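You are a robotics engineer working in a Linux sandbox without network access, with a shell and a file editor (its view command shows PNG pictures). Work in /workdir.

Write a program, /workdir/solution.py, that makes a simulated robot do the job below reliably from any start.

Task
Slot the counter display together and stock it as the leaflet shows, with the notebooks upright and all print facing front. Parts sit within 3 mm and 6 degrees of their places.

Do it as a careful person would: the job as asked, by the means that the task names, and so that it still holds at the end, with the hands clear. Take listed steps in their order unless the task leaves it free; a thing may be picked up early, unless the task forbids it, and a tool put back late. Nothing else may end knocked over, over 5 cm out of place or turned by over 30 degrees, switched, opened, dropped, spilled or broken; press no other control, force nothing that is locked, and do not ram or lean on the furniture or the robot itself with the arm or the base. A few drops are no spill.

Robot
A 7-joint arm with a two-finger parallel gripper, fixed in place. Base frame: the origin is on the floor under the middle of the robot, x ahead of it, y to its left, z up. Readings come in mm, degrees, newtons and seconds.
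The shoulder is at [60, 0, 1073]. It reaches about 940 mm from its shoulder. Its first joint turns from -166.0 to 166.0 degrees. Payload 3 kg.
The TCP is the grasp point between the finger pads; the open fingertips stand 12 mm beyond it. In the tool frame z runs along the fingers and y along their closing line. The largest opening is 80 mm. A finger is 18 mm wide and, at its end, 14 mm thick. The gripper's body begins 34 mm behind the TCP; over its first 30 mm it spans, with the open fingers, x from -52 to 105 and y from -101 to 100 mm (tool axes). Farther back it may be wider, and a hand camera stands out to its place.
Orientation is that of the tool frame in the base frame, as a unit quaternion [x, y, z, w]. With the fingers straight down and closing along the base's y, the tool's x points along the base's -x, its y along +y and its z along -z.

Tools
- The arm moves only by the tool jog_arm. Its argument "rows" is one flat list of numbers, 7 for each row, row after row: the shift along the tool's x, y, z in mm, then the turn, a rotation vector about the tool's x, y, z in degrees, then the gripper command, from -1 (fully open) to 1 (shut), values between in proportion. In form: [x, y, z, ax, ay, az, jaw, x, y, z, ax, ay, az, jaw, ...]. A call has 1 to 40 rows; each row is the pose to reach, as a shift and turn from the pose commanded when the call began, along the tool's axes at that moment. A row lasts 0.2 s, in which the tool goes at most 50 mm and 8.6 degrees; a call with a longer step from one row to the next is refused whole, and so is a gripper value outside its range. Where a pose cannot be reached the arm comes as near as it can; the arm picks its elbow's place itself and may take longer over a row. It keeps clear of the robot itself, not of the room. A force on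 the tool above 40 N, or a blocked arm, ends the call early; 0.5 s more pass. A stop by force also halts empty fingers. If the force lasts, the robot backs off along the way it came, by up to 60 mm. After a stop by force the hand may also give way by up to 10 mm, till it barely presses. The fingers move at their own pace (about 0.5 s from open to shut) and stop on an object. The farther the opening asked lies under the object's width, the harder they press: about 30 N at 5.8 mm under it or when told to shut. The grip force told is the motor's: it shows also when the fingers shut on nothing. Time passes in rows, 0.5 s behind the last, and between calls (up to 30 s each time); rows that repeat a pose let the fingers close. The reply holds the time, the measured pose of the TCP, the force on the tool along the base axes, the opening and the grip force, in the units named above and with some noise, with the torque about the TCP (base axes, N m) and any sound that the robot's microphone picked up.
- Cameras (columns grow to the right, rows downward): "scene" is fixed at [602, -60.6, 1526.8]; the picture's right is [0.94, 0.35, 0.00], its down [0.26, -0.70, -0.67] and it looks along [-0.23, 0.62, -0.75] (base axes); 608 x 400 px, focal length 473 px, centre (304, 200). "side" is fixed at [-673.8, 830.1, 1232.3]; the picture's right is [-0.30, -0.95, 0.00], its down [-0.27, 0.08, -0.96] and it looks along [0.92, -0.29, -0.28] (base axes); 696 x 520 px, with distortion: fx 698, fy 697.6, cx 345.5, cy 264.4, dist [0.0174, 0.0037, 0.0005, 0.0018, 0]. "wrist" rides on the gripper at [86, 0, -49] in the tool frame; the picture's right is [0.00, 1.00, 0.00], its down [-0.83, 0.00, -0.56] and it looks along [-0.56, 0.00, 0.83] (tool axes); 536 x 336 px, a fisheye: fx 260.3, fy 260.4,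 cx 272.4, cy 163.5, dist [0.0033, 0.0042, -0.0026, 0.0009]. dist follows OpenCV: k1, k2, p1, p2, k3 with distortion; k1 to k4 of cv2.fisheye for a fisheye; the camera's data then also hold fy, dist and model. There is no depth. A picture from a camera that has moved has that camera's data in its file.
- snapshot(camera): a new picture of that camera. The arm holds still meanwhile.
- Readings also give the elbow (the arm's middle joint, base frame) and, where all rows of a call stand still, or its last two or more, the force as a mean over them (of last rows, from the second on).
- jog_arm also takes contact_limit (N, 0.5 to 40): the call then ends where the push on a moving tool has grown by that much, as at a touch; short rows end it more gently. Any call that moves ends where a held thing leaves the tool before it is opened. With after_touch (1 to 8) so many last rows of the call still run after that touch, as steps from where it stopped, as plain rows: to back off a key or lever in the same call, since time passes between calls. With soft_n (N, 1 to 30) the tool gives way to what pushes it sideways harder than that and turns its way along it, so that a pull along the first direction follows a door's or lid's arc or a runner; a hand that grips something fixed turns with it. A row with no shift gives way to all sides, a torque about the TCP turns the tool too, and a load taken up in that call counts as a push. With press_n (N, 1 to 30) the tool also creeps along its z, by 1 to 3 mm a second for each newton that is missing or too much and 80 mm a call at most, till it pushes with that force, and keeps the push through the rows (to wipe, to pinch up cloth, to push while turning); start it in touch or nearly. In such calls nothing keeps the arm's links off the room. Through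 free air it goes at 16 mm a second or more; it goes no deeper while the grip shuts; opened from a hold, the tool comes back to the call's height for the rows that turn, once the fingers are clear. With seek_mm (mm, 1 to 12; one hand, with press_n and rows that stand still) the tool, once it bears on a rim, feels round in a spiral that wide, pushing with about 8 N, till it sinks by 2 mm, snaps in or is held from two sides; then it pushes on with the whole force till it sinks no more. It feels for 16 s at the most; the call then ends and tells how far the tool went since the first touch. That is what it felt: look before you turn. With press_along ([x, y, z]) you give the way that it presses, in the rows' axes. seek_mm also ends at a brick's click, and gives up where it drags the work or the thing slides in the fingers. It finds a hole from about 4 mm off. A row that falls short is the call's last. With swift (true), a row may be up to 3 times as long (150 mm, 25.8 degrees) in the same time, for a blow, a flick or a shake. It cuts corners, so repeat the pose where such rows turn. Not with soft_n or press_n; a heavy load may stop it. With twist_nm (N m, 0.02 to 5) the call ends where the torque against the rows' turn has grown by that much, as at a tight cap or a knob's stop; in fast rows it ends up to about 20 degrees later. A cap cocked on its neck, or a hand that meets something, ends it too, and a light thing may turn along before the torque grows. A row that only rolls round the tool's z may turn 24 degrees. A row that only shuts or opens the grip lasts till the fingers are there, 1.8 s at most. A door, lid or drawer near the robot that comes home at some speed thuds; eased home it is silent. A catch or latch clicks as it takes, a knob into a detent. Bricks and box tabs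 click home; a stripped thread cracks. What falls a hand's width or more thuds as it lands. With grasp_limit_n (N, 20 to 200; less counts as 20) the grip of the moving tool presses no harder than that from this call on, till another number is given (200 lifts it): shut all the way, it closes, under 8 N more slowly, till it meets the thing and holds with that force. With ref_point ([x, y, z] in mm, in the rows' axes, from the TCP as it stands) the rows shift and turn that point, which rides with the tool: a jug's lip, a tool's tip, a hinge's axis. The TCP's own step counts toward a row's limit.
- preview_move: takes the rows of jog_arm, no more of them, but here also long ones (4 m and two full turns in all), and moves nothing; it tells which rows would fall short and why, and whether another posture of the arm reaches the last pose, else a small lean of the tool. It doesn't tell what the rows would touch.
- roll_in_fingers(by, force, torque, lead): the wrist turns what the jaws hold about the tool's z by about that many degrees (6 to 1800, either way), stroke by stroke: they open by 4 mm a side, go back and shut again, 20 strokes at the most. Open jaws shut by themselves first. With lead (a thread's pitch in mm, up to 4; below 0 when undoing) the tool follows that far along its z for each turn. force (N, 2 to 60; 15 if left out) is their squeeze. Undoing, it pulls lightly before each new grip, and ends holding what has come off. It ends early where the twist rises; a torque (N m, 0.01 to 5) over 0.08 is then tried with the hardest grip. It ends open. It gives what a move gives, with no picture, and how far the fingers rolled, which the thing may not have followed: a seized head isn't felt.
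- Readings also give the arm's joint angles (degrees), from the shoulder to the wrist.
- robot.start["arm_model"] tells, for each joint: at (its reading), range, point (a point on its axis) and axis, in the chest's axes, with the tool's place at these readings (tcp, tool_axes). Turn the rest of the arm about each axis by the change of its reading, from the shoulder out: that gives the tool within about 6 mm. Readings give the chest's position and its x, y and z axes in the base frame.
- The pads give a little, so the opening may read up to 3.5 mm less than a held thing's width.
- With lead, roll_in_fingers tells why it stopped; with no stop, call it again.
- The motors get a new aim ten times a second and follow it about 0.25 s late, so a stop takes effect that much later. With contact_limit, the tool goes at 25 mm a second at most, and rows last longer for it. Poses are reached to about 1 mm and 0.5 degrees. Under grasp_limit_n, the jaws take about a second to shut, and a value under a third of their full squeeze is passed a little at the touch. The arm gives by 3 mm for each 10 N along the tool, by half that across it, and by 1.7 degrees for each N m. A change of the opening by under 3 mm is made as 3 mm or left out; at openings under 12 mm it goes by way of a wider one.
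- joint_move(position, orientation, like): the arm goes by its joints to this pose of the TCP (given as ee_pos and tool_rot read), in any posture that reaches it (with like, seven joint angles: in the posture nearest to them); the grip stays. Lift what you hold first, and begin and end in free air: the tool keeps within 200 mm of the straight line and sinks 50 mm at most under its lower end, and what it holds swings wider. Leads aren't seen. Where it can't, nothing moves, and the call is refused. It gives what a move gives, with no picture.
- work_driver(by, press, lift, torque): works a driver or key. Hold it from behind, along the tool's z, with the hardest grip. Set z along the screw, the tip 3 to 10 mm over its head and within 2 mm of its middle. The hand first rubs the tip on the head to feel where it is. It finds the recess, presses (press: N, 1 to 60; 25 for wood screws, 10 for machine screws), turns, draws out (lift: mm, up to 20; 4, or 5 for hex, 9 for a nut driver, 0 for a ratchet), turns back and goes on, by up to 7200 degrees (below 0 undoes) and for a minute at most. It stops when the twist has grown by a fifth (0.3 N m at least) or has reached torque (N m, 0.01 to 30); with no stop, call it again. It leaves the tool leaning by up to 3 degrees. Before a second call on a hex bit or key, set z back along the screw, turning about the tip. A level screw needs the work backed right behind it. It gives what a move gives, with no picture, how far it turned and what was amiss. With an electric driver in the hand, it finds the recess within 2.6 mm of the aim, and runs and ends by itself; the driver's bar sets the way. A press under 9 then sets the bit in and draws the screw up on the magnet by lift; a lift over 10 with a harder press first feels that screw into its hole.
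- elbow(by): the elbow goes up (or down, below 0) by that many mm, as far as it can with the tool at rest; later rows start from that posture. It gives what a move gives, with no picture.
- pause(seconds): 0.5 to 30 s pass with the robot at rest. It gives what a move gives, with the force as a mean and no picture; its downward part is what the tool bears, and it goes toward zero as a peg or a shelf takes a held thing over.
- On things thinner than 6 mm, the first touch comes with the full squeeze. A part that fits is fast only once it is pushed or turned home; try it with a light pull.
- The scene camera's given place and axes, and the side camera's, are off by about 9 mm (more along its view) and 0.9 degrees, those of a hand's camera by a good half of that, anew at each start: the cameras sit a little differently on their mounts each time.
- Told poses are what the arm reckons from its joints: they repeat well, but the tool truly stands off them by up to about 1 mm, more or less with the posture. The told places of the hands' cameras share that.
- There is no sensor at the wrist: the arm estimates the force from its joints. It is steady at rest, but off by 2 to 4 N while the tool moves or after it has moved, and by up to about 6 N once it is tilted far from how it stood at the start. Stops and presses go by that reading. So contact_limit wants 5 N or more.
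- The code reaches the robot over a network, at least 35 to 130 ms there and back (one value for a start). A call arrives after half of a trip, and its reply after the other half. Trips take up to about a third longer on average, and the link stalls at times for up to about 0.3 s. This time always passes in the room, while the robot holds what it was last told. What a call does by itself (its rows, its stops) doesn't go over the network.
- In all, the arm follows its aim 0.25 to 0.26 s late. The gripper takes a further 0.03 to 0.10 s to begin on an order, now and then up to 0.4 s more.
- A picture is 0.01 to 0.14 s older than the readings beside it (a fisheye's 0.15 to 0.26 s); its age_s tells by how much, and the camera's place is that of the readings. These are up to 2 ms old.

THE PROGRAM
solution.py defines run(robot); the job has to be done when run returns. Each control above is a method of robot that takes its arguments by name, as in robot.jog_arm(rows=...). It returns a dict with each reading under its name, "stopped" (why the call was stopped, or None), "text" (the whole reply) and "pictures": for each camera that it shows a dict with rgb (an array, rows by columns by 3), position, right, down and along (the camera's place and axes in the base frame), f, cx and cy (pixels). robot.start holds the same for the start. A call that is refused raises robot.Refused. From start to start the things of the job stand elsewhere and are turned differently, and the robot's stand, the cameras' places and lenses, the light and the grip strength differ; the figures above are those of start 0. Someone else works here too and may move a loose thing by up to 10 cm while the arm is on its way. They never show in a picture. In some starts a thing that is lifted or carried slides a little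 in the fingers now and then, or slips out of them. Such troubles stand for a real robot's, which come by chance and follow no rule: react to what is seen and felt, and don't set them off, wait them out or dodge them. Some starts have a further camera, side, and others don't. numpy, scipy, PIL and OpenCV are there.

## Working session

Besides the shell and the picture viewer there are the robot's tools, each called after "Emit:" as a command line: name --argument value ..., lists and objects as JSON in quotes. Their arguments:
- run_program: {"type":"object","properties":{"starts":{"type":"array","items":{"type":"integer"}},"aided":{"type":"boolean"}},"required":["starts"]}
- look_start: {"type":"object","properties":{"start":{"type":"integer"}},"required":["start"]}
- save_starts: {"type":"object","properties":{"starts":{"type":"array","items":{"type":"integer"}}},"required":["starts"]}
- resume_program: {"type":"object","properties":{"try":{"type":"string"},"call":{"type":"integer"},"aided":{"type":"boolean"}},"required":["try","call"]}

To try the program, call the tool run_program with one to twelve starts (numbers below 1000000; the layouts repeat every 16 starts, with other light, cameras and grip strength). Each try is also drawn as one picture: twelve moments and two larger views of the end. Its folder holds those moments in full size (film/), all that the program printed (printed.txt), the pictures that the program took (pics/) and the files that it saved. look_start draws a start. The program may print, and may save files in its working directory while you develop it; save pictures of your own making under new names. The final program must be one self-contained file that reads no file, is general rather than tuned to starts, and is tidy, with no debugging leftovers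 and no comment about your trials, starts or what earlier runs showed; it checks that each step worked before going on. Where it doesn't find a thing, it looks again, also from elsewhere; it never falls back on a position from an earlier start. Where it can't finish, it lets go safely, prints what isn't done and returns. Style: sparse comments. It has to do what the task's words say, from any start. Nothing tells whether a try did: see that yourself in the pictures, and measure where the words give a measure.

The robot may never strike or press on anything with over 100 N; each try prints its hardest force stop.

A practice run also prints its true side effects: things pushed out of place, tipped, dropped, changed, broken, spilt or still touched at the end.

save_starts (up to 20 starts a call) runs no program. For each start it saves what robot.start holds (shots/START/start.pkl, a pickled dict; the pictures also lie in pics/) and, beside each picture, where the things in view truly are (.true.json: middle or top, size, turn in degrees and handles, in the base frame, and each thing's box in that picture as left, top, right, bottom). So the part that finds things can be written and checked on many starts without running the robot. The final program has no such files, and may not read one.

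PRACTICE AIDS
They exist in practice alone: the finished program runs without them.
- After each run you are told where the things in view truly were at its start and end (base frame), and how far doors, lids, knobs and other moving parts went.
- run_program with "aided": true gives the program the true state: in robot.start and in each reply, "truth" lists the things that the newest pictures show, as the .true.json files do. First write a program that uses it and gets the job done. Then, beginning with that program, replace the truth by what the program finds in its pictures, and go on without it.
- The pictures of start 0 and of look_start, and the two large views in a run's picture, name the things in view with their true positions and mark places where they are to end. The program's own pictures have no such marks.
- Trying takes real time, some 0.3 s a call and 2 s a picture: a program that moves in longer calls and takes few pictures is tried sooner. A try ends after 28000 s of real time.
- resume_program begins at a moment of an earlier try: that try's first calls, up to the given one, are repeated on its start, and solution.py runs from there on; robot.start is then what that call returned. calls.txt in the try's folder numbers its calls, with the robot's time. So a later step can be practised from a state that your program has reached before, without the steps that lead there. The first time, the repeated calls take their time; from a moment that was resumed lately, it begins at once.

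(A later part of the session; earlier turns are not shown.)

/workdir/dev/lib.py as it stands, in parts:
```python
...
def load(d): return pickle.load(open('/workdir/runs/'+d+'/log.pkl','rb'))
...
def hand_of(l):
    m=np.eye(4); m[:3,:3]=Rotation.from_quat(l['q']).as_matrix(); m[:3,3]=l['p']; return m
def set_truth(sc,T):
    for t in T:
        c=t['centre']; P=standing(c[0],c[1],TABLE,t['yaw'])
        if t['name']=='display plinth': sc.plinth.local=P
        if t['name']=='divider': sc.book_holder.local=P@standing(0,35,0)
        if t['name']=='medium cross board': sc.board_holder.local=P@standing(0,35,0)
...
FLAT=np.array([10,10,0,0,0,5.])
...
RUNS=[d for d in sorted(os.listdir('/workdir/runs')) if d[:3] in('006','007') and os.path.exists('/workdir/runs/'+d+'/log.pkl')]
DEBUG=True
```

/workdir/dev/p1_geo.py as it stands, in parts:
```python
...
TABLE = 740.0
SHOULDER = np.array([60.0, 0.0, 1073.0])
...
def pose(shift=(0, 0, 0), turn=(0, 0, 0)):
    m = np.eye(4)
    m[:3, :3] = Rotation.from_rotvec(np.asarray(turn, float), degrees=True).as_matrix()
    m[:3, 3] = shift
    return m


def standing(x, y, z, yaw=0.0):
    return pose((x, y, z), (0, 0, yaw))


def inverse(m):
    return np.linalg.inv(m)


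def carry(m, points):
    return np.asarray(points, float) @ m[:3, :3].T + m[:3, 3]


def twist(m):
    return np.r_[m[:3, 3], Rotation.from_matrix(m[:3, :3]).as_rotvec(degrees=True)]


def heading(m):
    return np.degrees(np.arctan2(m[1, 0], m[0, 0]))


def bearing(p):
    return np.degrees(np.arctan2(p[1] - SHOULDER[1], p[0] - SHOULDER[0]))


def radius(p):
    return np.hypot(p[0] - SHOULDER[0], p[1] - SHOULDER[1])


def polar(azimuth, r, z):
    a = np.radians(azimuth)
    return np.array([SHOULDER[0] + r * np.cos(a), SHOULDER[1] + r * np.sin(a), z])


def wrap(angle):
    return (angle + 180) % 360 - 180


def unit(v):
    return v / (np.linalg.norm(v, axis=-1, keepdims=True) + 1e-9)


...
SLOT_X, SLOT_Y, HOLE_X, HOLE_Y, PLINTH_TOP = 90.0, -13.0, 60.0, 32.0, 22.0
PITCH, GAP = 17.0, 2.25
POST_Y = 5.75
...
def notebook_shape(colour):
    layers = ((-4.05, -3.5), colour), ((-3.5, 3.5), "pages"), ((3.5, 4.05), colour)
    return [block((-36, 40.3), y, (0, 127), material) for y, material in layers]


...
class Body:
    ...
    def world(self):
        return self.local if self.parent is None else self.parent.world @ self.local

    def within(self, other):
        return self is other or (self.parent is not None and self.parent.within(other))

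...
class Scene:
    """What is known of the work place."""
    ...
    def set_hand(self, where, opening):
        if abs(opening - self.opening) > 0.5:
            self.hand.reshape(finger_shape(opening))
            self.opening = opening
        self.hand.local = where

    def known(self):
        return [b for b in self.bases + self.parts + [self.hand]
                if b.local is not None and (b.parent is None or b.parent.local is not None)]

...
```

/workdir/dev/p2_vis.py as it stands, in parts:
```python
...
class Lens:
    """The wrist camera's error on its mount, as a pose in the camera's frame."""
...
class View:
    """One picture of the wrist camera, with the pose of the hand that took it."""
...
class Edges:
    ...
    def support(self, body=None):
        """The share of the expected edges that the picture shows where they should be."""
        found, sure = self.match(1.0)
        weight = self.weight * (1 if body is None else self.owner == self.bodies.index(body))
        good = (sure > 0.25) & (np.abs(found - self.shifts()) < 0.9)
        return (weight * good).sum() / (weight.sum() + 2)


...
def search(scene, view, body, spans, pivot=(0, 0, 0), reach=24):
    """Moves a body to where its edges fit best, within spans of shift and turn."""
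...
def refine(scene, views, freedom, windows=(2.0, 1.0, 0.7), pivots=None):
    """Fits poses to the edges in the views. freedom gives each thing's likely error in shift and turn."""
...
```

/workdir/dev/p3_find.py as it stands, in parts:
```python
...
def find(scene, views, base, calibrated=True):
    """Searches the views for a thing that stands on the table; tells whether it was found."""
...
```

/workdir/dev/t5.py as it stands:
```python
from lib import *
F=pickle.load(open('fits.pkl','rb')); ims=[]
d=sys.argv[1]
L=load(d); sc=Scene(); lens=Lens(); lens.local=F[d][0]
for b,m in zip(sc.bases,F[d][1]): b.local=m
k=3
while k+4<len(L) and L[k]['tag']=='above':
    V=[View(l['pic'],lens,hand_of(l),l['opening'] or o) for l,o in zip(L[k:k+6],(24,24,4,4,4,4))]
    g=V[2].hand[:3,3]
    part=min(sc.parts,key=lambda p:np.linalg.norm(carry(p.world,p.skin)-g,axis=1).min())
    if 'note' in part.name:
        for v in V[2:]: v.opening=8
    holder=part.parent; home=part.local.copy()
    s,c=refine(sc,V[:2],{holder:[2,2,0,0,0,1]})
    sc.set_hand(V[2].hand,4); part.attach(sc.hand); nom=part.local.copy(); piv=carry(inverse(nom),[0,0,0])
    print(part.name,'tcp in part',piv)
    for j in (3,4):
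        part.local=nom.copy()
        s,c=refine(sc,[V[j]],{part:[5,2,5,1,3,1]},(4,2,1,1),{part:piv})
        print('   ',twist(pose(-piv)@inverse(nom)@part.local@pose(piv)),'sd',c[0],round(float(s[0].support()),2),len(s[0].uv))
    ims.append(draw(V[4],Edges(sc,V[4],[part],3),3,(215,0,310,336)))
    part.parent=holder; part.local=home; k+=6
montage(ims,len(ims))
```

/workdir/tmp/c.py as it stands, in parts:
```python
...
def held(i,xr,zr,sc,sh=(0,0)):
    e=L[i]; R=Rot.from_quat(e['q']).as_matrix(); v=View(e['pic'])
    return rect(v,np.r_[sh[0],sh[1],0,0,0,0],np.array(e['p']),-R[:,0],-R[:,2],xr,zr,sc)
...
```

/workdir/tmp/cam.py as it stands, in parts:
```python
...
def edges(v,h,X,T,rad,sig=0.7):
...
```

```bash
cd /workdir/dev && cat > t7.py <<'EOF'
from lib import *
F=pickle.load(open('fits.pkl','rb'))
MOUNT=pose((86,0,-49),(-26.8,-26.8,87.1))
print(MOUNT)
for d in ['004_start14']+RUNS[:6]:
  L=[l for l in load(d) if l['cam']=='wrist']
  for src in (0,1):
    sc=Scene(); lens=Lens()
    if d in F:
        lens.local=F[d][0]; sc.plinth.local=F[d][1][0]; ls=[l for l in L if l['tag'] in('ovB','ovK','ovP','above')]+[l for l in L if l['tag']=='hover'][:1]
    else:
        lens.local,B=pickle.load(open('s14.pkl','rb')); sc.plinth.local=B[0]; ls=L[5:13]+[L[i] for i in (16,17,24,26)]
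    V=[View(l['pic'],lens,hand_of(l),80) for l in ls]
    if src:
        for v in V: v.told=v.hand@MOUNT
    s,c=refine(sc,V,{sc.plinth:FLAT,lens:[4,4,4,.7,.7,.7]},(2,1,.7))
    P=sc.plinth.local.copy(); E=[]
    for v in V:
        sc.plinth.local=P.copy(); s,c=refine(sc,[v],{sc.plinth:FLAT},(1,.7))
        if len(s[0].uv)>60 and s[0].support()>.7: E.append(twist(inverse(P)@sc.plinth.local)[[0,1,5]])
    print(d,'reading' if src else 'told   ',twist(lens.local),len(E),'rms',np.sqrt((np.array(E)**2).mean(0)))
EOF
python t7.py
```

```text
[[ -0.    -0.83  -0.56  86.  ]
 [  1.    -0.    -0.     0.  ]
 [ -0.    -0.56   0.83 -49.  ]
 [  0.     0.     0.     1.  ]]
004_start14 told    [ 3.1   1.6  -2.88  0.07 -0.03  0.16] 12 rms [0.21 0.18 0.08]
004_start14 reading [ 2.93  1.75 -3.19  0.07 -0.01  0.19] 12 rms [0.37 0.31 0.07]
006_start10 told    [-0.4   3.    7.58  0.02  0.47 -0.15] 8 rms [0.51 0.42 0.08]
006_start10 reading [-0.85  3.47  7.52  0.08  0.54 -0.13] 8 rms [0.48 0.39 0.07]
006_start4 told    [-2.16  2.18  2.25 -0.54  0.24 -0.03] 9 rms [0.32 0.3  0.09]
006_start4 reading [-2.42  2.35  1.84 -0.49  0.23  0.03] 9 rms [0.35 0.48 0.1 ]
006_start5 told    [ 4.19  1.48 -1.32  0.06  0.26 -0.24] 9 rms [0.25 0.37 0.1 ]
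006_start5 reading [ 3.9   2.3  -1.38  0.14  0.22 -0.18] 9 rms [0.23 0.39 0.07]
006_start7 told    [ 0.39 -4.76 -0.88 -0.18 -0.13  0.14] 9 rms [0.34 0.63 0.14]
006_start7 reading [ 0.36 -4.73 -1.12 -0.21 -0.13  0.04] 9 rms [0.41 0.76 0.18]
006_start8 told    [-5.57  4.21  1.69 -0.54  0.31 -0.15] 9 rms [0.42 0.35 0.15]
006_start8 reading [-6.03  4.99  1.15 -0.47  0.35 -0.15] 9 rms [0.56 0.33 0.1 ]
006_start9 told    [-1.87 -1.39  2.   -0.09  0.19  0.19] 9 rms [0.43 0.49 0.1 ]
006_start9 reading [-2.87 -1.43  1.84 -0.07  0.34  0.14] 9 rms [0.25 0.6  0.11]
```

```bash
cd /workdir/dev && python - <<'EOF'
s=open('p1_geo.py').read()
s=s.replace("((-4.05, -3.5), colour), ((-3.5, 3.5), \"pages\"), ((3.5, 4.05), colour)","((-4.05, -3.7), colour), ((-3.7, 3.7), \"pages\"), ((3.7, 4.05), colour)")
open('p1_geo.py','w').write(s)
EOF
python t5.py 006_start4 | tail -6
cat > p4_arm.py <<'EOF'


# ---------------------------------------------------------------- moving

DOWN = np.diag([-1.0, 1, -1, 1])
STRETCH = 706.0
HAND_BOXES = np.array([
    [(-28, -101, -107), (28, 101, -34)],   # body
    [(-55, -25, -85), (-28, 25, -45)],
    [(75, -18, -82), (113, 18, -44)],      # camera
    [(28, -15, -95), (95, 15, -68)],
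    [(-48, -90, -165), (48, 90, -107)],    # last link
], float)


class Trouble(Exception):
    """A step went wrong; it may be tried again."""


def pointing_down(position, yaw, lean=0.0):
    """A hand pose whose camera looks towards yaw; lean swings the fingers that way."""
    return standing(*position, yaw) @ pose(turn=(0, -lean, 0)) @ DOWN


def shifted(m, x=0.0, y=0.0, z=0.0):
    return pose((x, y, z)) @ m


def coordinates(hand):
    """Azimuth, radius, height, yaw from the azimuth, and tilt: smooth to move in for this arm."""
    axis = np.cross((0, 0, -1), hand[:3, 2])
    tilt = unit(axis) * np.degrees(np.arctan2(np.linalg.norm(axis), -hand[2, 2]))
    yaw, azimuth = heading(pose(turn=-tilt) @ hand @ DOWN), bearing(hand[:3, 3])
    return np.r_[azimuth, radius(hand[:3, 3]), hand[2, 3], wrap(yaw - azimuth - 45) + 45,
                 carry(standing(0, 0, 0, -yaw), tilt)[:2]]


def from_coordinates(c):
    return standing(*polar(*c[:3]), c[0] + c[3]) @ pose(turn=(c[4], c[5], 0)) @ DOWN


def between(start, goal, step, eased=False):
    """Poses from start (left out) to goal, at most step mm or a fifth as many degrees apart."""
    a, b = coordinates(start), coordinates(goal)
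    d = b - a
    length = np.linalg.norm([np.radians(d[0]) * max(a[1], b[1]), d[1], d[2]])
    count = max(1, int(np.ceil(max(length / step, np.linalg.norm([d[0] + d[3], d[4], d[5]]) * 5 / step))))
    speeds = np.r_[0.3, 0.7, np.ones(count - 2), 0.7, 0.3] if eased and count > 2 else np.ones(count)
    return [from_coordinates(a + d * share) for share in np.cumsum(speeds) / speeds.sum()]


def links(hand):
    """Where the flange, wrist and elbow would be with the elbow up."""
    axis = hand[:3, 2]
    flange = hand[:3, 3] - 207 * axis
    forearm = flange - SHOULDER
    for _ in range(3):
        wrist = flange - 88 * unit(forearm - forearm @ axis * axis)
        span, way = np.linalg.norm(wrist - SHOULDER), unit(wrist - SHOULDER)
        along = (327 ** 2 - 393 ** 2 + span ** 2) / (2 * span)
        elbow = SHOULDER + along * way + np.sqrt(max(327 ** 2 - along ** 2, 0)) * unit((0, 0, 1) - way[2] * way)
        forearm = wrist - elbow
    return flange, wrist, elbow


def in_reach(hand):
    flange, wrist, _ = links(hand)
    x, y, _ = (wrist - flange) @ hand[:3, :3]
    turns = wrap(np.degrees(np.arctan2(y, x)) - 45), coordinates(hand)[3] - 45
    return np.linalg.norm(wrist - SHOULDER) < STRETCH and np.abs(turns).max() < 154


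def pulled_in(hand):
    """The pose, drawn towards the robot as far as the arm's length asks."""
    c = coordinates(hand)
    while np.linalg.norm(links(from_coordinates(c))[1] - SHOULDER) > STRETCH - 12 and c[1] > 300:
        c[1] -= 8
    return from_coordinates(c)


def box_distance(points, lo, hi):
    out = np.maximum(lo - points, points - hi)
    return (np.linalg.norm(out.clip(0), axis=-1) + out.max(-1).clip(None, 0)).min(initial=99)


def clearance(hand, cloud, load=None):
    """How far the hand, the wrist and a load (body, pose in the hand) stay from the points."""
    near = cloud[np.linalg.norm(cloud - hand[:3, 3], axis=1) < 380]
    gaps = [box_distance(carry(inverse(hand), near)[:, None], HAND_BOXES[:, 0], HAND_BOXES[:, 1])]
    for a, b in itertools.pairwise(links(hand)):
        along = ((near - a) @ (b - a) / ((b - a) @ (b - a))).clip(0, 1)
        gaps.append(np.linalg.norm(near - a - along[:, None] * (b - a), axis=1).min(initial=999) - 62)
    if load:
        body, local = load
        gaps.append(box_distance(carry(inverse(hand @ local), near), body.corners.min(0), body.corners.max(0)) + 4)
    return min(gaps)


def way_clearance(poses, cloud, load=None, enough=-99):
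    least = 99
    for hand in [poses[0]] + [h for a, b in itertools.pairwise(poses) for h in between(a, b, 16)]:
        least = min(least, clearance(hand, cloud, load) if in_reach(hand) else -99)
        if least <= enough:
            break
    return least


def way_out(low, height, cloud, load=None):
    """The clearest way from a pose among the things up to the travelling height, and its clearance."""
    wanted = min(clearance(low, cloud, load) - 1, 18)
    best, best_gap = [low], -99
    sidesteps = [(0, 0)] + [(d, a) for d in (35, 70, 110) for a in range(0, 360, 45)]
    for distance, angle in sidesteps:
        a = np.radians(coordinates(low)[[0, 3]].sum() + angle)
        aside = shifted(low, distance * np.cos(a), distance * np.sin(a))
        top = pulled_in(shifted(aside, z=max(height - low[2, 3], 0)))
        way = [low] + [aside] * (distance > 0) + [top]
        gap = way_clearance(way, cloud, load, best_gap + 3)
        if gap > best_gap + 3:
            best, best_gap = way, gap
        if best_gap >= wanted:
            break
    return best, best_gap


class Arm:
    def __init__(self, robot):
        self.robot, self.reading = robot, robot.start
        self.lens, self.fix, self.jaw = Lens(), np.eye(4), -1.0
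        self.mount = inverse(self.read_pose()) @ View(robot.start["pictures"]["wrist"], self.lens, None, 0).told

    def read_pose(self):
        m = pose(self.reading["ee_pos"])
        m[:3, :3] = Rotation.from_quat(self.reading["tool_rot"]).as_matrix()
        return m

    @property
    def pose(self):
        """The hand's pose, made to agree with the camera's in the last picture."""
        return self.read_pose() @ self.fix

    @property
    def opening(self):
        return self.reading["opening"]

    def look(self):
        view = View(self.robot.snapshot(camera="wrist")["pictures"]["wrist"], self.lens, None, self.opening)
        view.hand, view.read = view.told @ inverse(self.mount), self.read_pose()
        self.fix = inverse(view.read) @ view.hand
        return view

    def follow(self, poses, **options):
        """Runs through the poses; tells whether nothing stopped the arm."""
        while poses:
            here = self.pose
            turned = [abs((coordinates(p) - coordinates(here))[[0, 3]].sum()) > 150 for p in poses[:39]]
            count = turned.index(True) if any(turned) else len(turned)
            part, poses = poses[:count], poses[count:]
            rows = [np.r_[twist(inverse(here) @ p), self.jaw] for p in part + part[-1:]]
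            self.reading = self.robot.jog_arm(rows=np.ravel(rows).tolist(), **options)
            if self.reading["stopped"] or "out of reach" in self.reading["text"]:
                note("stop", self.reading["stopped"] or "out of reach", self.reading["ee_pos"], self.reading["wrist_force"])  #D
                return False
        return True

    def move(self, *goals, step=40):
        way = [p for a, b in itertools.pairwise((self.pose,) + goals) for p in between(a, b, step, eased=True)]
        if not self.follow(way):
            raise Trouble(self.reading["stopped"] or "out of reach")

    def feel(self, *goals, force=7):
        """Moves slowly until something is touched; tells whether the goal was reached without a touch."""
        way = [p for a, b in itertools.pairwise((self.pose,) + goals) for p in between(a, b, 4)]
        return self.follow(way, contact_limit=force)

    def grip(self, opening):
        self.jaw = 1 - opening / 40
        self.reading = self.robot.jog_arm(rows=[0, 0, 0, 0, 0, 0, self.jaw] * 3)
EOF
cat > p5_job.py <<'EOF'


# ---------------------------------------------------------------- the job

CLEAR = TABLE + 285
FLAT = (5, 5, 0, 0, 0, 3)
IN_PLANE = np.array([1, 0, 1, 0, 1, 0])


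class Step:
    """Where a part goes, how high above that it is still free, and how it may be held."""

    def __init__(self, part, base, seat, entry, grasps, play=(0.8, 0.45), turnable=False):
        self.part, self.base, self.entry, self.grasps, self.play = part, base, entry, grasps, play
        self.seats = [seat] + [seat @ standing(0, 0, 0, 180)] * turnable

    def seat_for(self, part):
        return min(self.seats, key=lambda seat: np.linalg.norm(twist(inverse(seat) @ part.local)[3:]))


def grasp(x, z, side, y=0.0, tilt=0.0):
    """The hand's pose in a part's frame, with the camera towards side * x."""
    return pointing_down((x, y, z), 90 + 90 * side, tilt)


def board_grasps(board, depth):
    return [grasp(30 * side, board.corners[:, 2].max() - depth, side) for side in (1, -1)]


def leaflet_steps(scene):
    plinth, steps = scene.plinth, []
    for side, x in zip(scene.sides, (-SLOT_X, SLOT_X)):
        steps.append(Step(side, plinth, standing(x, SLOT_Y, 8, 90), 14, [grasp(20, 100, s) for s in (1, -1)]))
    for board, y, entry in zip(scene.boards, (-PITCH, 0, PITCH), (68, 94, 104)):
        steps.append(Step(board, plinth, standing(0, SLOT_Y + y, PLINTH_TOP), entry, board_grasps(board, 11),
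                          (0.9, 0.9), turnable=True))
    steps.append(Step(scene.divider, plinth, standing(0, SLOT_Y, 42, 90), 80, [grasp(15, 95, s) for s in (1, -1)], (0.9, 0.9)))
    books = {book.name.split()[0]: book for book in scene.notebooks}
    for colour, x, row in (("green", 45, 0), ("red", -45, 0), ("blue", -45, 1), ("black", 45, 1)):
        seat = standing(x, SLOT_Y + PITCH * (row - 0.5), (PLINTH_TOP, 52)[row])
        steps.append(Step(books[colour], plinth, seat, (116, 98)[row], [grasp(2, (107, 114)[row], s) for s in (1, -1)], (1.5, 1.2)))
    steps.append(Step(scene.header, plinth, standing(0, HOLE_Y, 2), 20,
                      [grasp(40 * s, 226, s, -POST_Y) for s in (1, -1)], (1.5, 1.5)))
    return steps


class Job:
    def __init__(self, robot):
        self.robot, self.arm, self.scene = robot, Arm(robot), Scene()
        self.steps = leaflet_steps(self.scene)
        self.homes = {part: (part.parent, part.local.copy()) for part in self.scene.parts}
        self.dragged, self.held, self.done = {}, None, []

    # ------------------------------------------------------------ looking

    def overview(self, azimuth, r=520):
        self.rise()
        self.arm.move(pointing_down(polar(azimuth, r, max(TABLE + 390, self.height())), azimuth, -10))
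        return self.arm.look()

    def survey(self):
        scene, fixed = self.scene, self.robot.start["pictures"]["scene"]
        eye, along = np.array(fixed["position"]), np.array(fixed["along"])
        middle = bearing(eye + along * (TABLE - eye[2]) / along[2])
        self.arm.grip(80)
        views = [self.overview(middle + turn) for turn in (30, 0, -30)]
        further = [(middle + turn, r) for turn, r in ((-60, 520), (60, 520), (15, 620), (-15, 420), (95, 520), (-95, 520))]
        for base in scene.bases:
            while not find(scene, views[-4:], base, calibrated=base is not scene.plinth):
                if further:
                    azimuth, r = further.pop(0)
                    views.append(self.overview(np.clip(azimuth, -150, 150), r))
                elif base is scene.leaflet:
                    break
                else:
                    raise Trouble(f"the {base.name} was not found")
            if base is scene.plinth:
                views = self.calibrate(views)
            note("found", base.name, twist(base.local)[[0, 1, 5]] if base.local is not None else None)  #D

    def calibrate(self, views):
        """Finds how the camera sits on the hand from pictures of the plinth taken all round."""
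        scene, arm, plinth = self.scene, self.arm, self.scene.plinth
        centre, shots = plinth.world[:3, 3], []
        for turn, back, z in ((-85, 40, 310), (0, 0, 400), (85, 40, 310), (175, -20, 310)):
            yaw = bearing(centre) + turn
            arm.move(pulled_in(pointing_down(carry(standing(*centre, yaw), (-back, 0, z)), yaw, -8)))
            shots.append(arm.look())
        if not find(scene, shots, plinth, calibrated=False):
            raise Trouble("the plinth was lost from sight")
        freedom = {plinth: (8, 8, 0, 0, 0, 2), arm.lens: (4, 4, 4, 0.6, 0.6, 0.6)}
        sets, spread = refine(scene, shots, freedom, (6, 4, 3, 2, 1, 0.7))
        arm.mount = arm.mount @ pose(np.mean([twist(inverse(v.read @ arm.mount) @ v.told)[:3] for v in shots], 0))
        note("lens", twist(arm.lens.local), spread[1], [e.support() for e in sets])  #D
        return views

    def track(self, view, base, span=10):
        """Updates a standing thing's pose from a view; tells whether it was seen there."""
        before = base.local
        for reach in (0, span):
            if reach:
                search(self.scene, view, base, (reach, reach, 0, 0, 0, reach / 2))
            (edges,), _ = refine(self.scene, [view], {base: FLAT})
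            note("track", base.name, twist(inverse(before) @ base.local)[[0, 1, 5]], edges.support(), len(edges.uv))  #D
            if edges.support() > 0.58:
                return True
            base.local = before
        return False

    def locate(self, base):
        """Checks from above where a thing stands, and looks for it if it has been moved."""
        view = self.arm.look()
        if self.track(view, base) or find(self.scene, [view], base):
            return
        centre = base.world[:3, 3]
        for turn, r in ((0, -90), (10, -150), (-10, -30)):
            if find(self.scene, [self.overview(bearing(centre) + turn, min(radius(centre) + r, 660))], base):
                return
        raise Trouble(f"the {base.name} was not found")

    def inspect(self, view, part, spans=None):
        """Fits a standing part's own pose; gives the share of its edges that were seen."""
        before = part.local
        pivot = (0, 0, 10)
        if spans is not None:
            search(self.scene, view, part, spans, pivot)
        (edges,), _ = refine(self.scene, [view], {part: (1.5, 0.4, 1, 2, 0.5, 0.3)}, (3, 1.5, 1), {part: pivot})
        note("inspect", part.name, twist(inverse(before) @ part.local), edges.support(), len(edges.uv))  #D
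        return edges.support()

    def check_hold(self, view):
        """Measures how the held part sits in the fingers; gives how far it has slid."""
        part, scene = self.held, self.scene
        if not 2 < self.arm.opening < 10:
            raise Trouble(f"the {part.name} is not in the fingers")
        scene.set_hand(view.hand, view.opening)
        before, pivot = part.local, carry(inverse(part.local), (0, 0, 0))
        (edges,), _ = refine(scene, [view], {part: (3, 1, 3, 0.4, 2, 0.4)}, (3, 1.5, 1), {part: pivot})
        slid = twist(pose(-pivot) @ inverse(before) @ part.local @ pose(pivot))
        note("hold", slid, edges.support(), self.arm.opening)  #D
        part.local = before
        refine(scene, [view], {part: (0, 1, 0, 0.3, 0, 0.3)}, (2, 1, 0.7), {part: pivot})
        return slid

    # ------------------------------------------------------------ ways

    def cloud(self, without=None):
        things = [b for b in self.scene.known() if b is not without and not b.within(self.scene.hand)]
        points = np.vstack([carry(b.world, b.skin) for b in things] + [np.zeros((0, 3))])
        return points[points[:, 2] > TABLE + 15]

    def load(self):
        return self.held and (self.held, self.held.local)

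    def height(self, load=None):
        """The hand's height for travelling above everything."""
        load = load or self.load()
        if not load:
            return CLEAR + 50
        hang = carry(load[1], load[0].corners)[:, 2].max()
        return max(CLEAR + 50, hang + (TABLE + 205 if load[0] is self.scene.header else CLEAR))

    def rise(self):
        here = self.arm.pose
        if here[2, 3] < self.height() - 15:
            way, gap = way_out(here, self.height(), self.cloud(), self.load())
            self.arm.move(*(way[1:] or [pulled_in(shifted(here, z=self.height() - here[2, 3]))]), step=30)

    def approach(self, base, goal):
        """Travels over the things, checks where base stands and comes down to goal, given in its frame."""
        self.rise()
        for _ in range(3):
            planned = base.world @ goal
            way, gap = way_out(planned, self.height(), self.cloud(), self.load())
            self.arm.move(way[-1] if len(way) > 1 else pulled_in(shifted(planned, z=self.height() - planned[2, 3])))
            self.locate(base)
            if np.linalg.norm((base.world @ goal - planned)[:3, 3]) < 12:
                break
        way, gap = way_out(base.world @ goal, self.height(), self.cloud(), self.load())
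        note("way", len(way), gap)  #D
        if gap < 1:
            raise Trouble(f"no clear way to the {base.name}")
        self.arm.move(*way[::-1], step=25)

    def lift_for(self, part):
        """How far a part must be raised to be free of where it stands."""
        if part.parent is self.scene.plinth:
            return next(s.entry for s in self.steps if s.part is part) + 8
        return 42 if part is self.scene.header else 25

    def opening_for(self, part):
        return 18 if part in self.scene.notebooks else 13

    def above(self, part, hold):
        """The hand's pose, in the part's frame, with the fingertips just clear of its top."""
        return shifted(hold, z=part.corners[:, 2].max() - hold[2, 3] + 19)

    def pick_clearance(self, part, hold):
        cloud, hand, load = self.cloud(part), part.world @ hold, (part, inverse(hold))
        clear, lifted = part.world @ self.above(part, hold), shifted(hand, z=self.lift_for(part))
        gap = way_clearance([hand, clear, lifted], cloud)
        if gap > -20:
            gap = min(gap, way_out(clear, self.height(), cloud)[1], way_out(lifted, self.height(load), cloud, load)[1])
        return gap

    def place_clearance(self, step, seat, hold):
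        cloud, hand, load = self.cloud(step.part), step.base.world @ seat @ hold, (step.part, inverse(hold))
        hover = shifted(hand, z=step.entry + 12)
        gap = way_clearance([hand, hover], cloud)
        return min(gap, way_out(hover, self.height(load), cloud, load)[1]) if gap > -20 else gap

    def choose(self, step):
        """The grasp and seat that leave the most room at both ends, with that room."""
        options = []
        for rank, hold in enumerate(step.grasps):
            pick = self.pick_clearance(step.part, hold)
            for seat in step.seats:
                gaps = pick, self.place_clearance(step, seat, hold)
                options.append((min(*gaps, 9) + 0.01 * min(gaps[1], 9) - 0.5 * rank, gaps, hold, seat))
            if max(o[0] for o in options) > 9 - 0.5 * (rank + 1):
                break
        note("choose", step.part.name, [o[1] for o in options])  #D
        return max(options, key=lambda o: o[0])[1:]

    # ------------------------------------------------------------ handling

    def pick(self, part, hold):
        arm, base = self.arm, part.parent
        arm.grip(self.opening_for(part) + 6 * (base is not self.scene.plinth))
        self.approach(base, part.local @ self.above(part, hold))
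        view = arm.look()
        if not self.track(view, base, 5):
            raise Trouble(f"the {base.name} is not where it was")
        stood = part.local
        if self.inspect(view, part) < 0.4:
            part.local = stood
            raise Trouble(f"the {part.name} is not where it was")
        lean = twist(inverse(stood) @ part.local)
        part.local = stood @ pose(lean[:3] * (1, 1, 0), lean[3:] * (1, 0, 0))
        arm.move(part.world @ self.above(part, hold), step=10)
        if not arm.feel(part.world @ hold):
            raise Trouble(f"the fingers met something at the {part.name}")
        arm.grip(0)
        if not 2 < arm.opening < 10:
            arm.grip(self.opening_for(part))
            raise Trouble(f"the {part.name} was missed")
        lift, taken = self.lift_for(part), twist(inverse(part.world) @ arm.pose @ inverse(hold))
        note("taken", taken, arm.reading["grasp_force"], arm.reading["joint angles"])  #D
        part.parent, part.local = self.scene.hand, inverse(pose(taken[:3] * IN_PLANE[:3], taken[3:] * IN_PLANE[3:]) @ hold)
        self.held = part
        arm.move(shifted(arm.pose, z=lift), step=8)
        self.check_hold(arm.look())

    def settle(self, goal, foot, tolerance):
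        """Comes down onto goal until the held part's foot is where it should be."""
        for _ in range(5):
            self.arm.move(shifted(goal, z=3), goal, step=3)
            error = carry(self.arm.pose, foot) - carry(goal, foot)
            note("settle", error @ goal[:3, :3], twist(inverse(goal) @ self.arm.pose)[3:])  #D
            if np.abs(error @ goal[:3, 1]) < tolerance and np.linalg.norm(error[:2]) < 0.5:
                break

    def insert(self, step, seat):
        """Lowers the held part onto its seat, feeling round where it sticks; tells whether it got there."""
        arm, part = self.arm, self.held
        frame = step.base.world @ seat
        goal = frame @ inverse(part.local)
        tries = [(0, 1), (0, -1), (1, 0), (-1, 0), (0, 2), (0, -2), (2, 0), (-2, 0), (1, 1), (-1, -1), (1, -1), (-1, 1)]
        centre = offset = np.zeros(2)
        left, lowest = list(tries), np.inf
        while True:
            aim = shifted(goal, *frame[:3, :2] @ offset)
            if arm.pose[2, 3] - goal[2, 3] > 30 and lowest == np.inf and step.entry > 40:
                pass
            arm.feel(shifted(aim, z=-4))
            short = arm.pose[2, 3] - goal[2, 3]
            note("insert", offset, short, twist(inverse(goal) @ arm.pose), arm.reading["wrist_force"])  #D
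            if not 2 < arm.opening < 10:
                raise Trouble(f"the {part.name} is not in the fingers")
            if short < (7 if part is self.scene.header else 2.5):
                return True
            if short < lowest - 3:
                centre, left, lowest = offset, list(tries), short
            if not left:
                return False
            offset = centre + np.multiply(left.pop(0), step.play)
            arm.move(shifted(arm.pose, z=3), step=3)
            self.settle(shifted(shifted(goal, *frame[:3, :2] @ offset), z=short + 2.5), part.local[:3, 3], 0.25)

    def place(self, step, seat):
        arm, part, base = self.arm, self.held, step.base
        self.approach(base, shifted(seat, z=step.entry + 12) @ inverse(part.local))
        for _ in range(3):
            for look in range(3):
                view = arm.look()
                if not self.track(view, base, 5):
                    raise Trouble(f"the {base.name} is not where it was")
                self.check_hold(view)
                goal = shifted(base.world @ seat, z=step.entry + 3) @ inverse(part.local)
                error = carry(view.hand, part.local[:3, 3]) - carry(goal, part.local[:3, 3])
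                note("hover", error @ goal[:3, :3])  #D
                if look and abs(error @ goal[:3, 1]) < step.play[1] / 3:
                    break
                self.settle(goal, part.local[:3, 3], step.play[1] / 3)
                if look or step.play[1] > 0.5 and np.linalg.norm(error[:2]) < 2:
                    break
            if self.insert(step, seat):
                return self.release(base, seat)
            arm.move(shifted(base.world @ seat, z=step.entry + 12) @ inverse(part.local), step=6)
        raise Trouble(f"the {part.name} does not go in")

    def release(self, base, seat):
        arm, part = self.arm, self.held
        hold = inverse(part.local)
        arm.grip(self.opening_for(part))
        part.parent, part.local, self.held = base, seat, None
        arm.move(shifted(arm.pose, z=self.above(part, hold)[2, 3] - hold[2, 3] + 6), step=8)

    def look_at(self, part):
        """Takes a picture of a standing part's face from nearby."""
        arm, cloud, here = self.arm, self.cloud(), self.arm.pose
        front = -part.world[:3, 1]
        ways = [[here, shifted(here, z=up), shifted(here, *(side * 55 * front + (0, 0, up)))]
                for up in (25, 60, 100) for side in (1, -1)]
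        way = next((w for w in ways if way_clearance(w, cloud, enough=8) > 8), None)
        if way:
            arm.move(*way[1:], step=25)
        else:
            self.rise()
        return arm.look()

    def is_seated(self, step):
        part = step.part
        view, seat = self.look_at(part), part.local
        seen = self.track(view, step.base, 5) and self.inspect(view, part) > 0.45
        off = twist(inverse(step.seat_for(part)) @ part.local)
        return seen and np.abs(off[:3]).max() < 2.5 and np.abs(off[3:]).max() < 4

    def drag(self, holder, goal):
        """Slides a holder over the table by its front rails."""
        arm, cloud = self.arm, self.cloud()
        holds = [grasp(0, 23, side, -90) for side in (1, -1)]
        hold = max(holds, key=lambda h: min(way_clearance([m @ h, m @ shifted(h, z=40)], cloud) for m in (holder.world, goal)))
        arm.grip(36)
        self.approach(holder, shifted(hold, z=40))
        if not self.track(arm.look(), holder, 5):
            raise Trouble(f"the {holder.name} is not where it was")
        arm.move(holder.world @ shifted(hold, z=20), step=10)
        if not arm.feel(holder.world @ hold):
            raise Trouble(f"the fingers met something at the {holder.name}")
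        arm.grip(0)
        try:
            if not 16 < arm.opening < 23:
                raise Trouble(f"the {holder.name} was missed")
            self.dragged.setdefault(holder, holder.local)
            offset = inverse(holder.world) @ arm.pose
            arm.feel(goal @ offset, force=20)
            moved = arm.pose @ inverse(offset)
            holder.local = standing(*moved[:2, 3], TABLE, heading(moved))
        finally:
            arm.grip(36)
        arm.move(shifted(arm.pose, z=40), step=10)

    def bring_near(self, step):
        """Draws a part's holder towards the robot until the part can be taken."""
        scene, holder = self.scene, step.part.parent
        start = holder.local
        others = np.vstack([carry(b.world, b.skin) for b in scene.known() if not (b.within(holder) or b is scene.hand)])
        others = others[others[:, 2] < TABLE + 140] * (1, 1, 0)
        for distance, turn in itertools.product(range(25, 146, 20), (0, 25, -25, 50, -50)):
            a = np.radians(bearing(start[:3, 3]) + turn)
            goal = shifted(start, -distance * np.cos(a), -distance * np.sin(a))
            passes = [start + (goal - start) * share for share in (0.3, 0.6, 1)]
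            if min(box_distance(carry(inverse(m), others) * (1, 1, 0), (-112, -110, -1), (112, 110, 1)) for m in passes) < 6:
                continue
            holder.local = shifted(goal, 5 * np.cos(a), 5 * np.sin(a))
            free = min(self.choose(step)[0]) > 2
            holder.local = start
            if free:
                note("drag", distance, turn)  #D
                return self.drag(holder, goal)
        raise Trouble(f"the {step.part.name} cannot be reached")

    def transfer(self, step):
        gaps, hold, seat = self.choose(step)
        if gaps[0] < 2 and step.part.parent is not self.scene.plinth:
            self.bring_near(step)
            gaps, hold, seat = self.choose(step)
        if min(gaps) < 1:
            raise Trouble(f"there is no room to move the {step.part.name}")
        self.pick(step.part, hold)
        self.place(step, seat)
        if not self.is_seated(step):
            raise Trouble(f"the {step.part.name} is not seated")

    def bring_forward(self, board):
        """Moves the board from under the header's sign to the front groove, holding it aslant by an end."""
        grasps = [grasp(end * x, 89, -end, tilt=tilt) for x, tilt in ((85, 32), (90, 38)) for end in (1, -1)]
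        self.transfer(Step(board, board.parent, standing(0, -90, 8), 16, grasps))

    def install(self, step):
        scene, part = self.scene, step.part
        note("=====", part.name, self.arm.reading["t"])  #D
        if part is scene.boards[2] and part.parent is scene.board_holder and part.local[1, 3] > 0:
            self.bring_forward(part)
        self.transfer(step)
        self.done.append(part)

    def put_holders_back(self):
        for holder, where in self.dragged.items():
            if np.linalg.norm((holder.local - where)[:3, 3]) > 20:
                self.drag(holder, where)

    def run(self):
        try:
            self.survey()
            for step in self.steps:
                self.install(step)
            self.put_holders_back()
        except Trouble as trouble:
            print("Stopped:", trouble)
        self.rise()
        for step in self.steps:
            if step.part not in self.done:
                print("Not done:", step.part.name)


def run(robot):
    Job(robot).run()
EOF
cat >> lib.py <<'EOF'
def fmt(a):
    if isinstance(a,str) or a is None: return str(a)
    if isinstance(a,(float,np.floating)): return '%.2f'%a
    if isinstance(a,(list,tuple,np.ndarray)): return '['+' '.join(fmt(x) for x in a)+']'
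    return str(a)
def note(*a):
    if DEBUG: print(*map(fmt,a))
EOF
sed -i 's/    if DEBUG: print(base.name, \(.*\))$/    note("find", base.name, [r[:2] for r in results])  #D/' p3_find.py
cat > t8.py <<'EOF'
# offline feasibility of the plan on the sixteen layouts (no leaflet)
from lib import *
import json,lib
class R: pass
for s in map(int,sys.argv[1:]):
    r=R(); r.start=pickle.load(open(f'/workdir/shots/{s}/start.pkl','rb'))
    J=Job(r); sc=J.scene
    for c in r.start['pictures']: set_truth(sc,json.load(open(f'/workdir/shots/{s}/pics/000_{c}.true.json'))['things'])
    sc.header.local=sc.header.local@pose(turn=(1,0,0))
    lib.DEBUG=False; out=[]; t=time.time()
    def drag(h,g): out.append('DRAG%d'%np.linalg.norm((g-h.local)[:3,3])); h.local=g
    def pick(p,h): out.append('%s%s'%(p.name[:4],'+' if h[0,0]>0 else '-')+last[0])
    def place(st,seat): st.part.parent=st.base; st.part.local=seat
    J.drag,J.pick,J.place=drag,pick,place; J.is_seated=lambda s:True
    last=['']; ch=J.choose
    def choose(st):
        o=ch(st); last[0]='(%d,%d)'%o[0]; return o
    J.choose=choose
    for st in J.steps:
        try: J.install(st)
        except Trouble as e: out.append('!!'+str(e)+last[0]); place(st,st.seats[0])
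    print(s,' '.join(out),'%.0fs'%(time.time()-t),flush=True)
EOF
(python t8.py 0 1 2 3 4 5 6 7 > o1.txt 2>&1 &  OMP_NUM_THREADS=1 python t8.py 8 9 10 11 12 13 14 15 > o2.txt 2>&1; wait); cat o1.txt o2.txt
```

```text
green notebook tcp in part [ -0.84   1.44 117.5 ]
    [-0.59  0.58 -0.41  0.07 -0.19 -0.37] sd [0.2  0.03 0.22 0.03 0.13 0.05] 0.87 419
    [-0.22  1.2  -0.88  0.61 -1.1  -0.23] sd [0.2  0.04 0.28 0.05 0.34 0.07] 0.62 413
blue notebook tcp in part [ -0.63   0.39 118.  ]
    [ 0.07 -0.68 -0.17  0.26 -0.11 -0.05] sd [0.17 0.05 0.17 0.03 0.11 0.08] 0.88 371
    [ 0.19  0.03 -2.73  0.63 -2.9   0.25] sd [0.22 0.04 0.32 0.05 0.34 0.06] 0.66 398
0 side+(12,8) side+(12,7) !!the low cross board cannot be reached(-2,10) !!the medium cross board cannot be reached(-3,12) !!the tall cross board cannot be reached(-28,16) divi+(2,16) gree+(13,12) red +(13,10) blue+(13,19) blac+(13,17) DRAG65 head+(13,7) 21s
1 side+(12,7) side+(12,7) !!the low cross board cannot be reached(-3,10) !!the medium cross board cannot be reached(-3,12) !!the tall cross board cannot be reached(-28,16) divi+(2,16) gree+(13,12) red +(13,10) blue+(13,19) blac+(13,17) head+(13,7) 30s
2 side+(12,7) side+(12,7) !!the low cross board cannot be reached(-3,10) !!the medium cross board cannot be reached(-3,12) !!the tall cross board cannot be reached(-28,16) divi+(2,16) gree+(13,12) red +(13,10) blue+(13,19) blac+(13,17) DRAG44 head+(13,7) 13s
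3 side+(12,7) side+(12,7) !!the low cross board cannot be reached(-2,10) !!the medium cross board cannot be reached(-3,12) !!the tall cross board cannot be reached(-28,16) divi+(2,16) gree-(13,12) DRAG45 red +(13,10) blue+(13,19) blac-(9,16) DRAG85 head-(13,7) 35s
4 side+(12,8) side+(12,7) !!the low cross board cannot be reached(-3,10) !!the medium cross board cannot be reached(-3,12) !!the tall cross board cannot be reached(-28,16) divi+(2,16) gree+(13,12) red +(13,10) blue+(13,19) blac+(13,17) head+(13,7) 28s
5 side+(12,7) side+(12,7) !!the low cross board cannot be reached(-2,10) !!the medium cross board cannot be reached(-3,12) !!the tall cross board cannot be reached(-28,16) divi+(2,16) gree+(13,12) red +(13,10) blue+(13,19) blac+(13,17) head+(13,7) 38s
6 side+(12,6) side+(12,8) !!the low cross board cannot be reached(-3,10) !!the medium cross board cannot be reached(-3,12) !!the tall cross board cannot be reached(-28,16) divi+(2,16) gree+(13,12) red +(13,10) blue+(13,19) blac+(13,17) DRAG84 head+(13,7) 25s
7 side+(12,8) side+(12,7) !!the low cross board cannot be reached(-2,10) !!the medium cross board cannot be reached(-3,12) !!the tall cross board cannot be reached(-28,16) divi+(2,16) gree+(13,12) red +(13,10) blue+(13,19) blac+(13,17) head+(13,7) 31s
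8 side+(12,8) side+(12,8) !!the low cross board cannot be reached(-3,2) !!the medium cross board cannot be reached(-3,12) !!the tall cross board cannot be reached(-28,16) divi+(2,16) gree+(13,12) red +(13,10) blue+(13,19) blac+(13,17) head+(13,7) 27s
9 side+(12,8) side+(12,7) !!the low cross board cannot be reached(-3,10) !!the medium cross board cannot be reached(-3,12) !!the tall cross board cannot be reached(-28,16) divi+(2,16) gree+(13,12) red +(13,10) blue+(13,19) blac+(13,17) head+(13,7) 29s
10 side+(12,7) side+(12,7) !!the low cross board cannot be reached(-3,10) !!the medium cross board cannot be reached(-3,12) !!the tall cross board cannot be reached(-28,16) divi+(2,16) gree+(13,12) red +(13,10) blue+(13,19) blac+(13,17) head+(13,7) 26s
11 side+(12,8) side+(12,8) !!the low cross board cannot be reached(-3,10) !!the medium cross board cannot be reached(-3,12) !!the tall cross board cannot be reached(-28,16) divi+(2,16) gree+(13,12) DRAG45 red +(13,10) blue+(13,19) blac+(13,17) DRAG24 head+(13,7) 27s
12 side+(12,7) !!there is no room to move the side board(12,-21) !!the low cross board cannot be reached(-3,10) !!the medium cross board cannot be reached(-3,12) !!the tall cross board cannot be reached(-28,16) divi+(2,16) gree+(13,12) red +(13,10) blue+(13,19) blac+(13,14) head+(13,7) 17s
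13 side+(12,7) side+(12,7) !!the low cross board cannot be reached(-3,10) !!the medium cross board cannot be reached(-3,12) !!the tall cross board cannot be reached(-28,16) divi+(2,16) gree+(13,12) red +(13,10) blue+(13,19) blac+(13,17) DRAG24 head+(13,7) 28s
14 side+(12,8) side+(12,8) !!the low cross board cannot be reached(-3,10) !!the medium cross board cannot be reached(-3,12) !!the tall cross board cannot be reached(-28,16) divi+(2,16) gree+(13,12) red +(13,10) blue+(13,19) blac+(13,17) head+(13,7) 34s
15 side+(12,8) side+(12,8) !!the low cross board cannot be reached(-3,10) !!the medium cross board cannot be reached(-3,12) !!the tall cross board cannot be reached(-28,16) divi+(2,16) gree+(13,12) red +(13,10) blue+(13,19) blac+(13,17) DRAG64 head+(13,7) 36s
```

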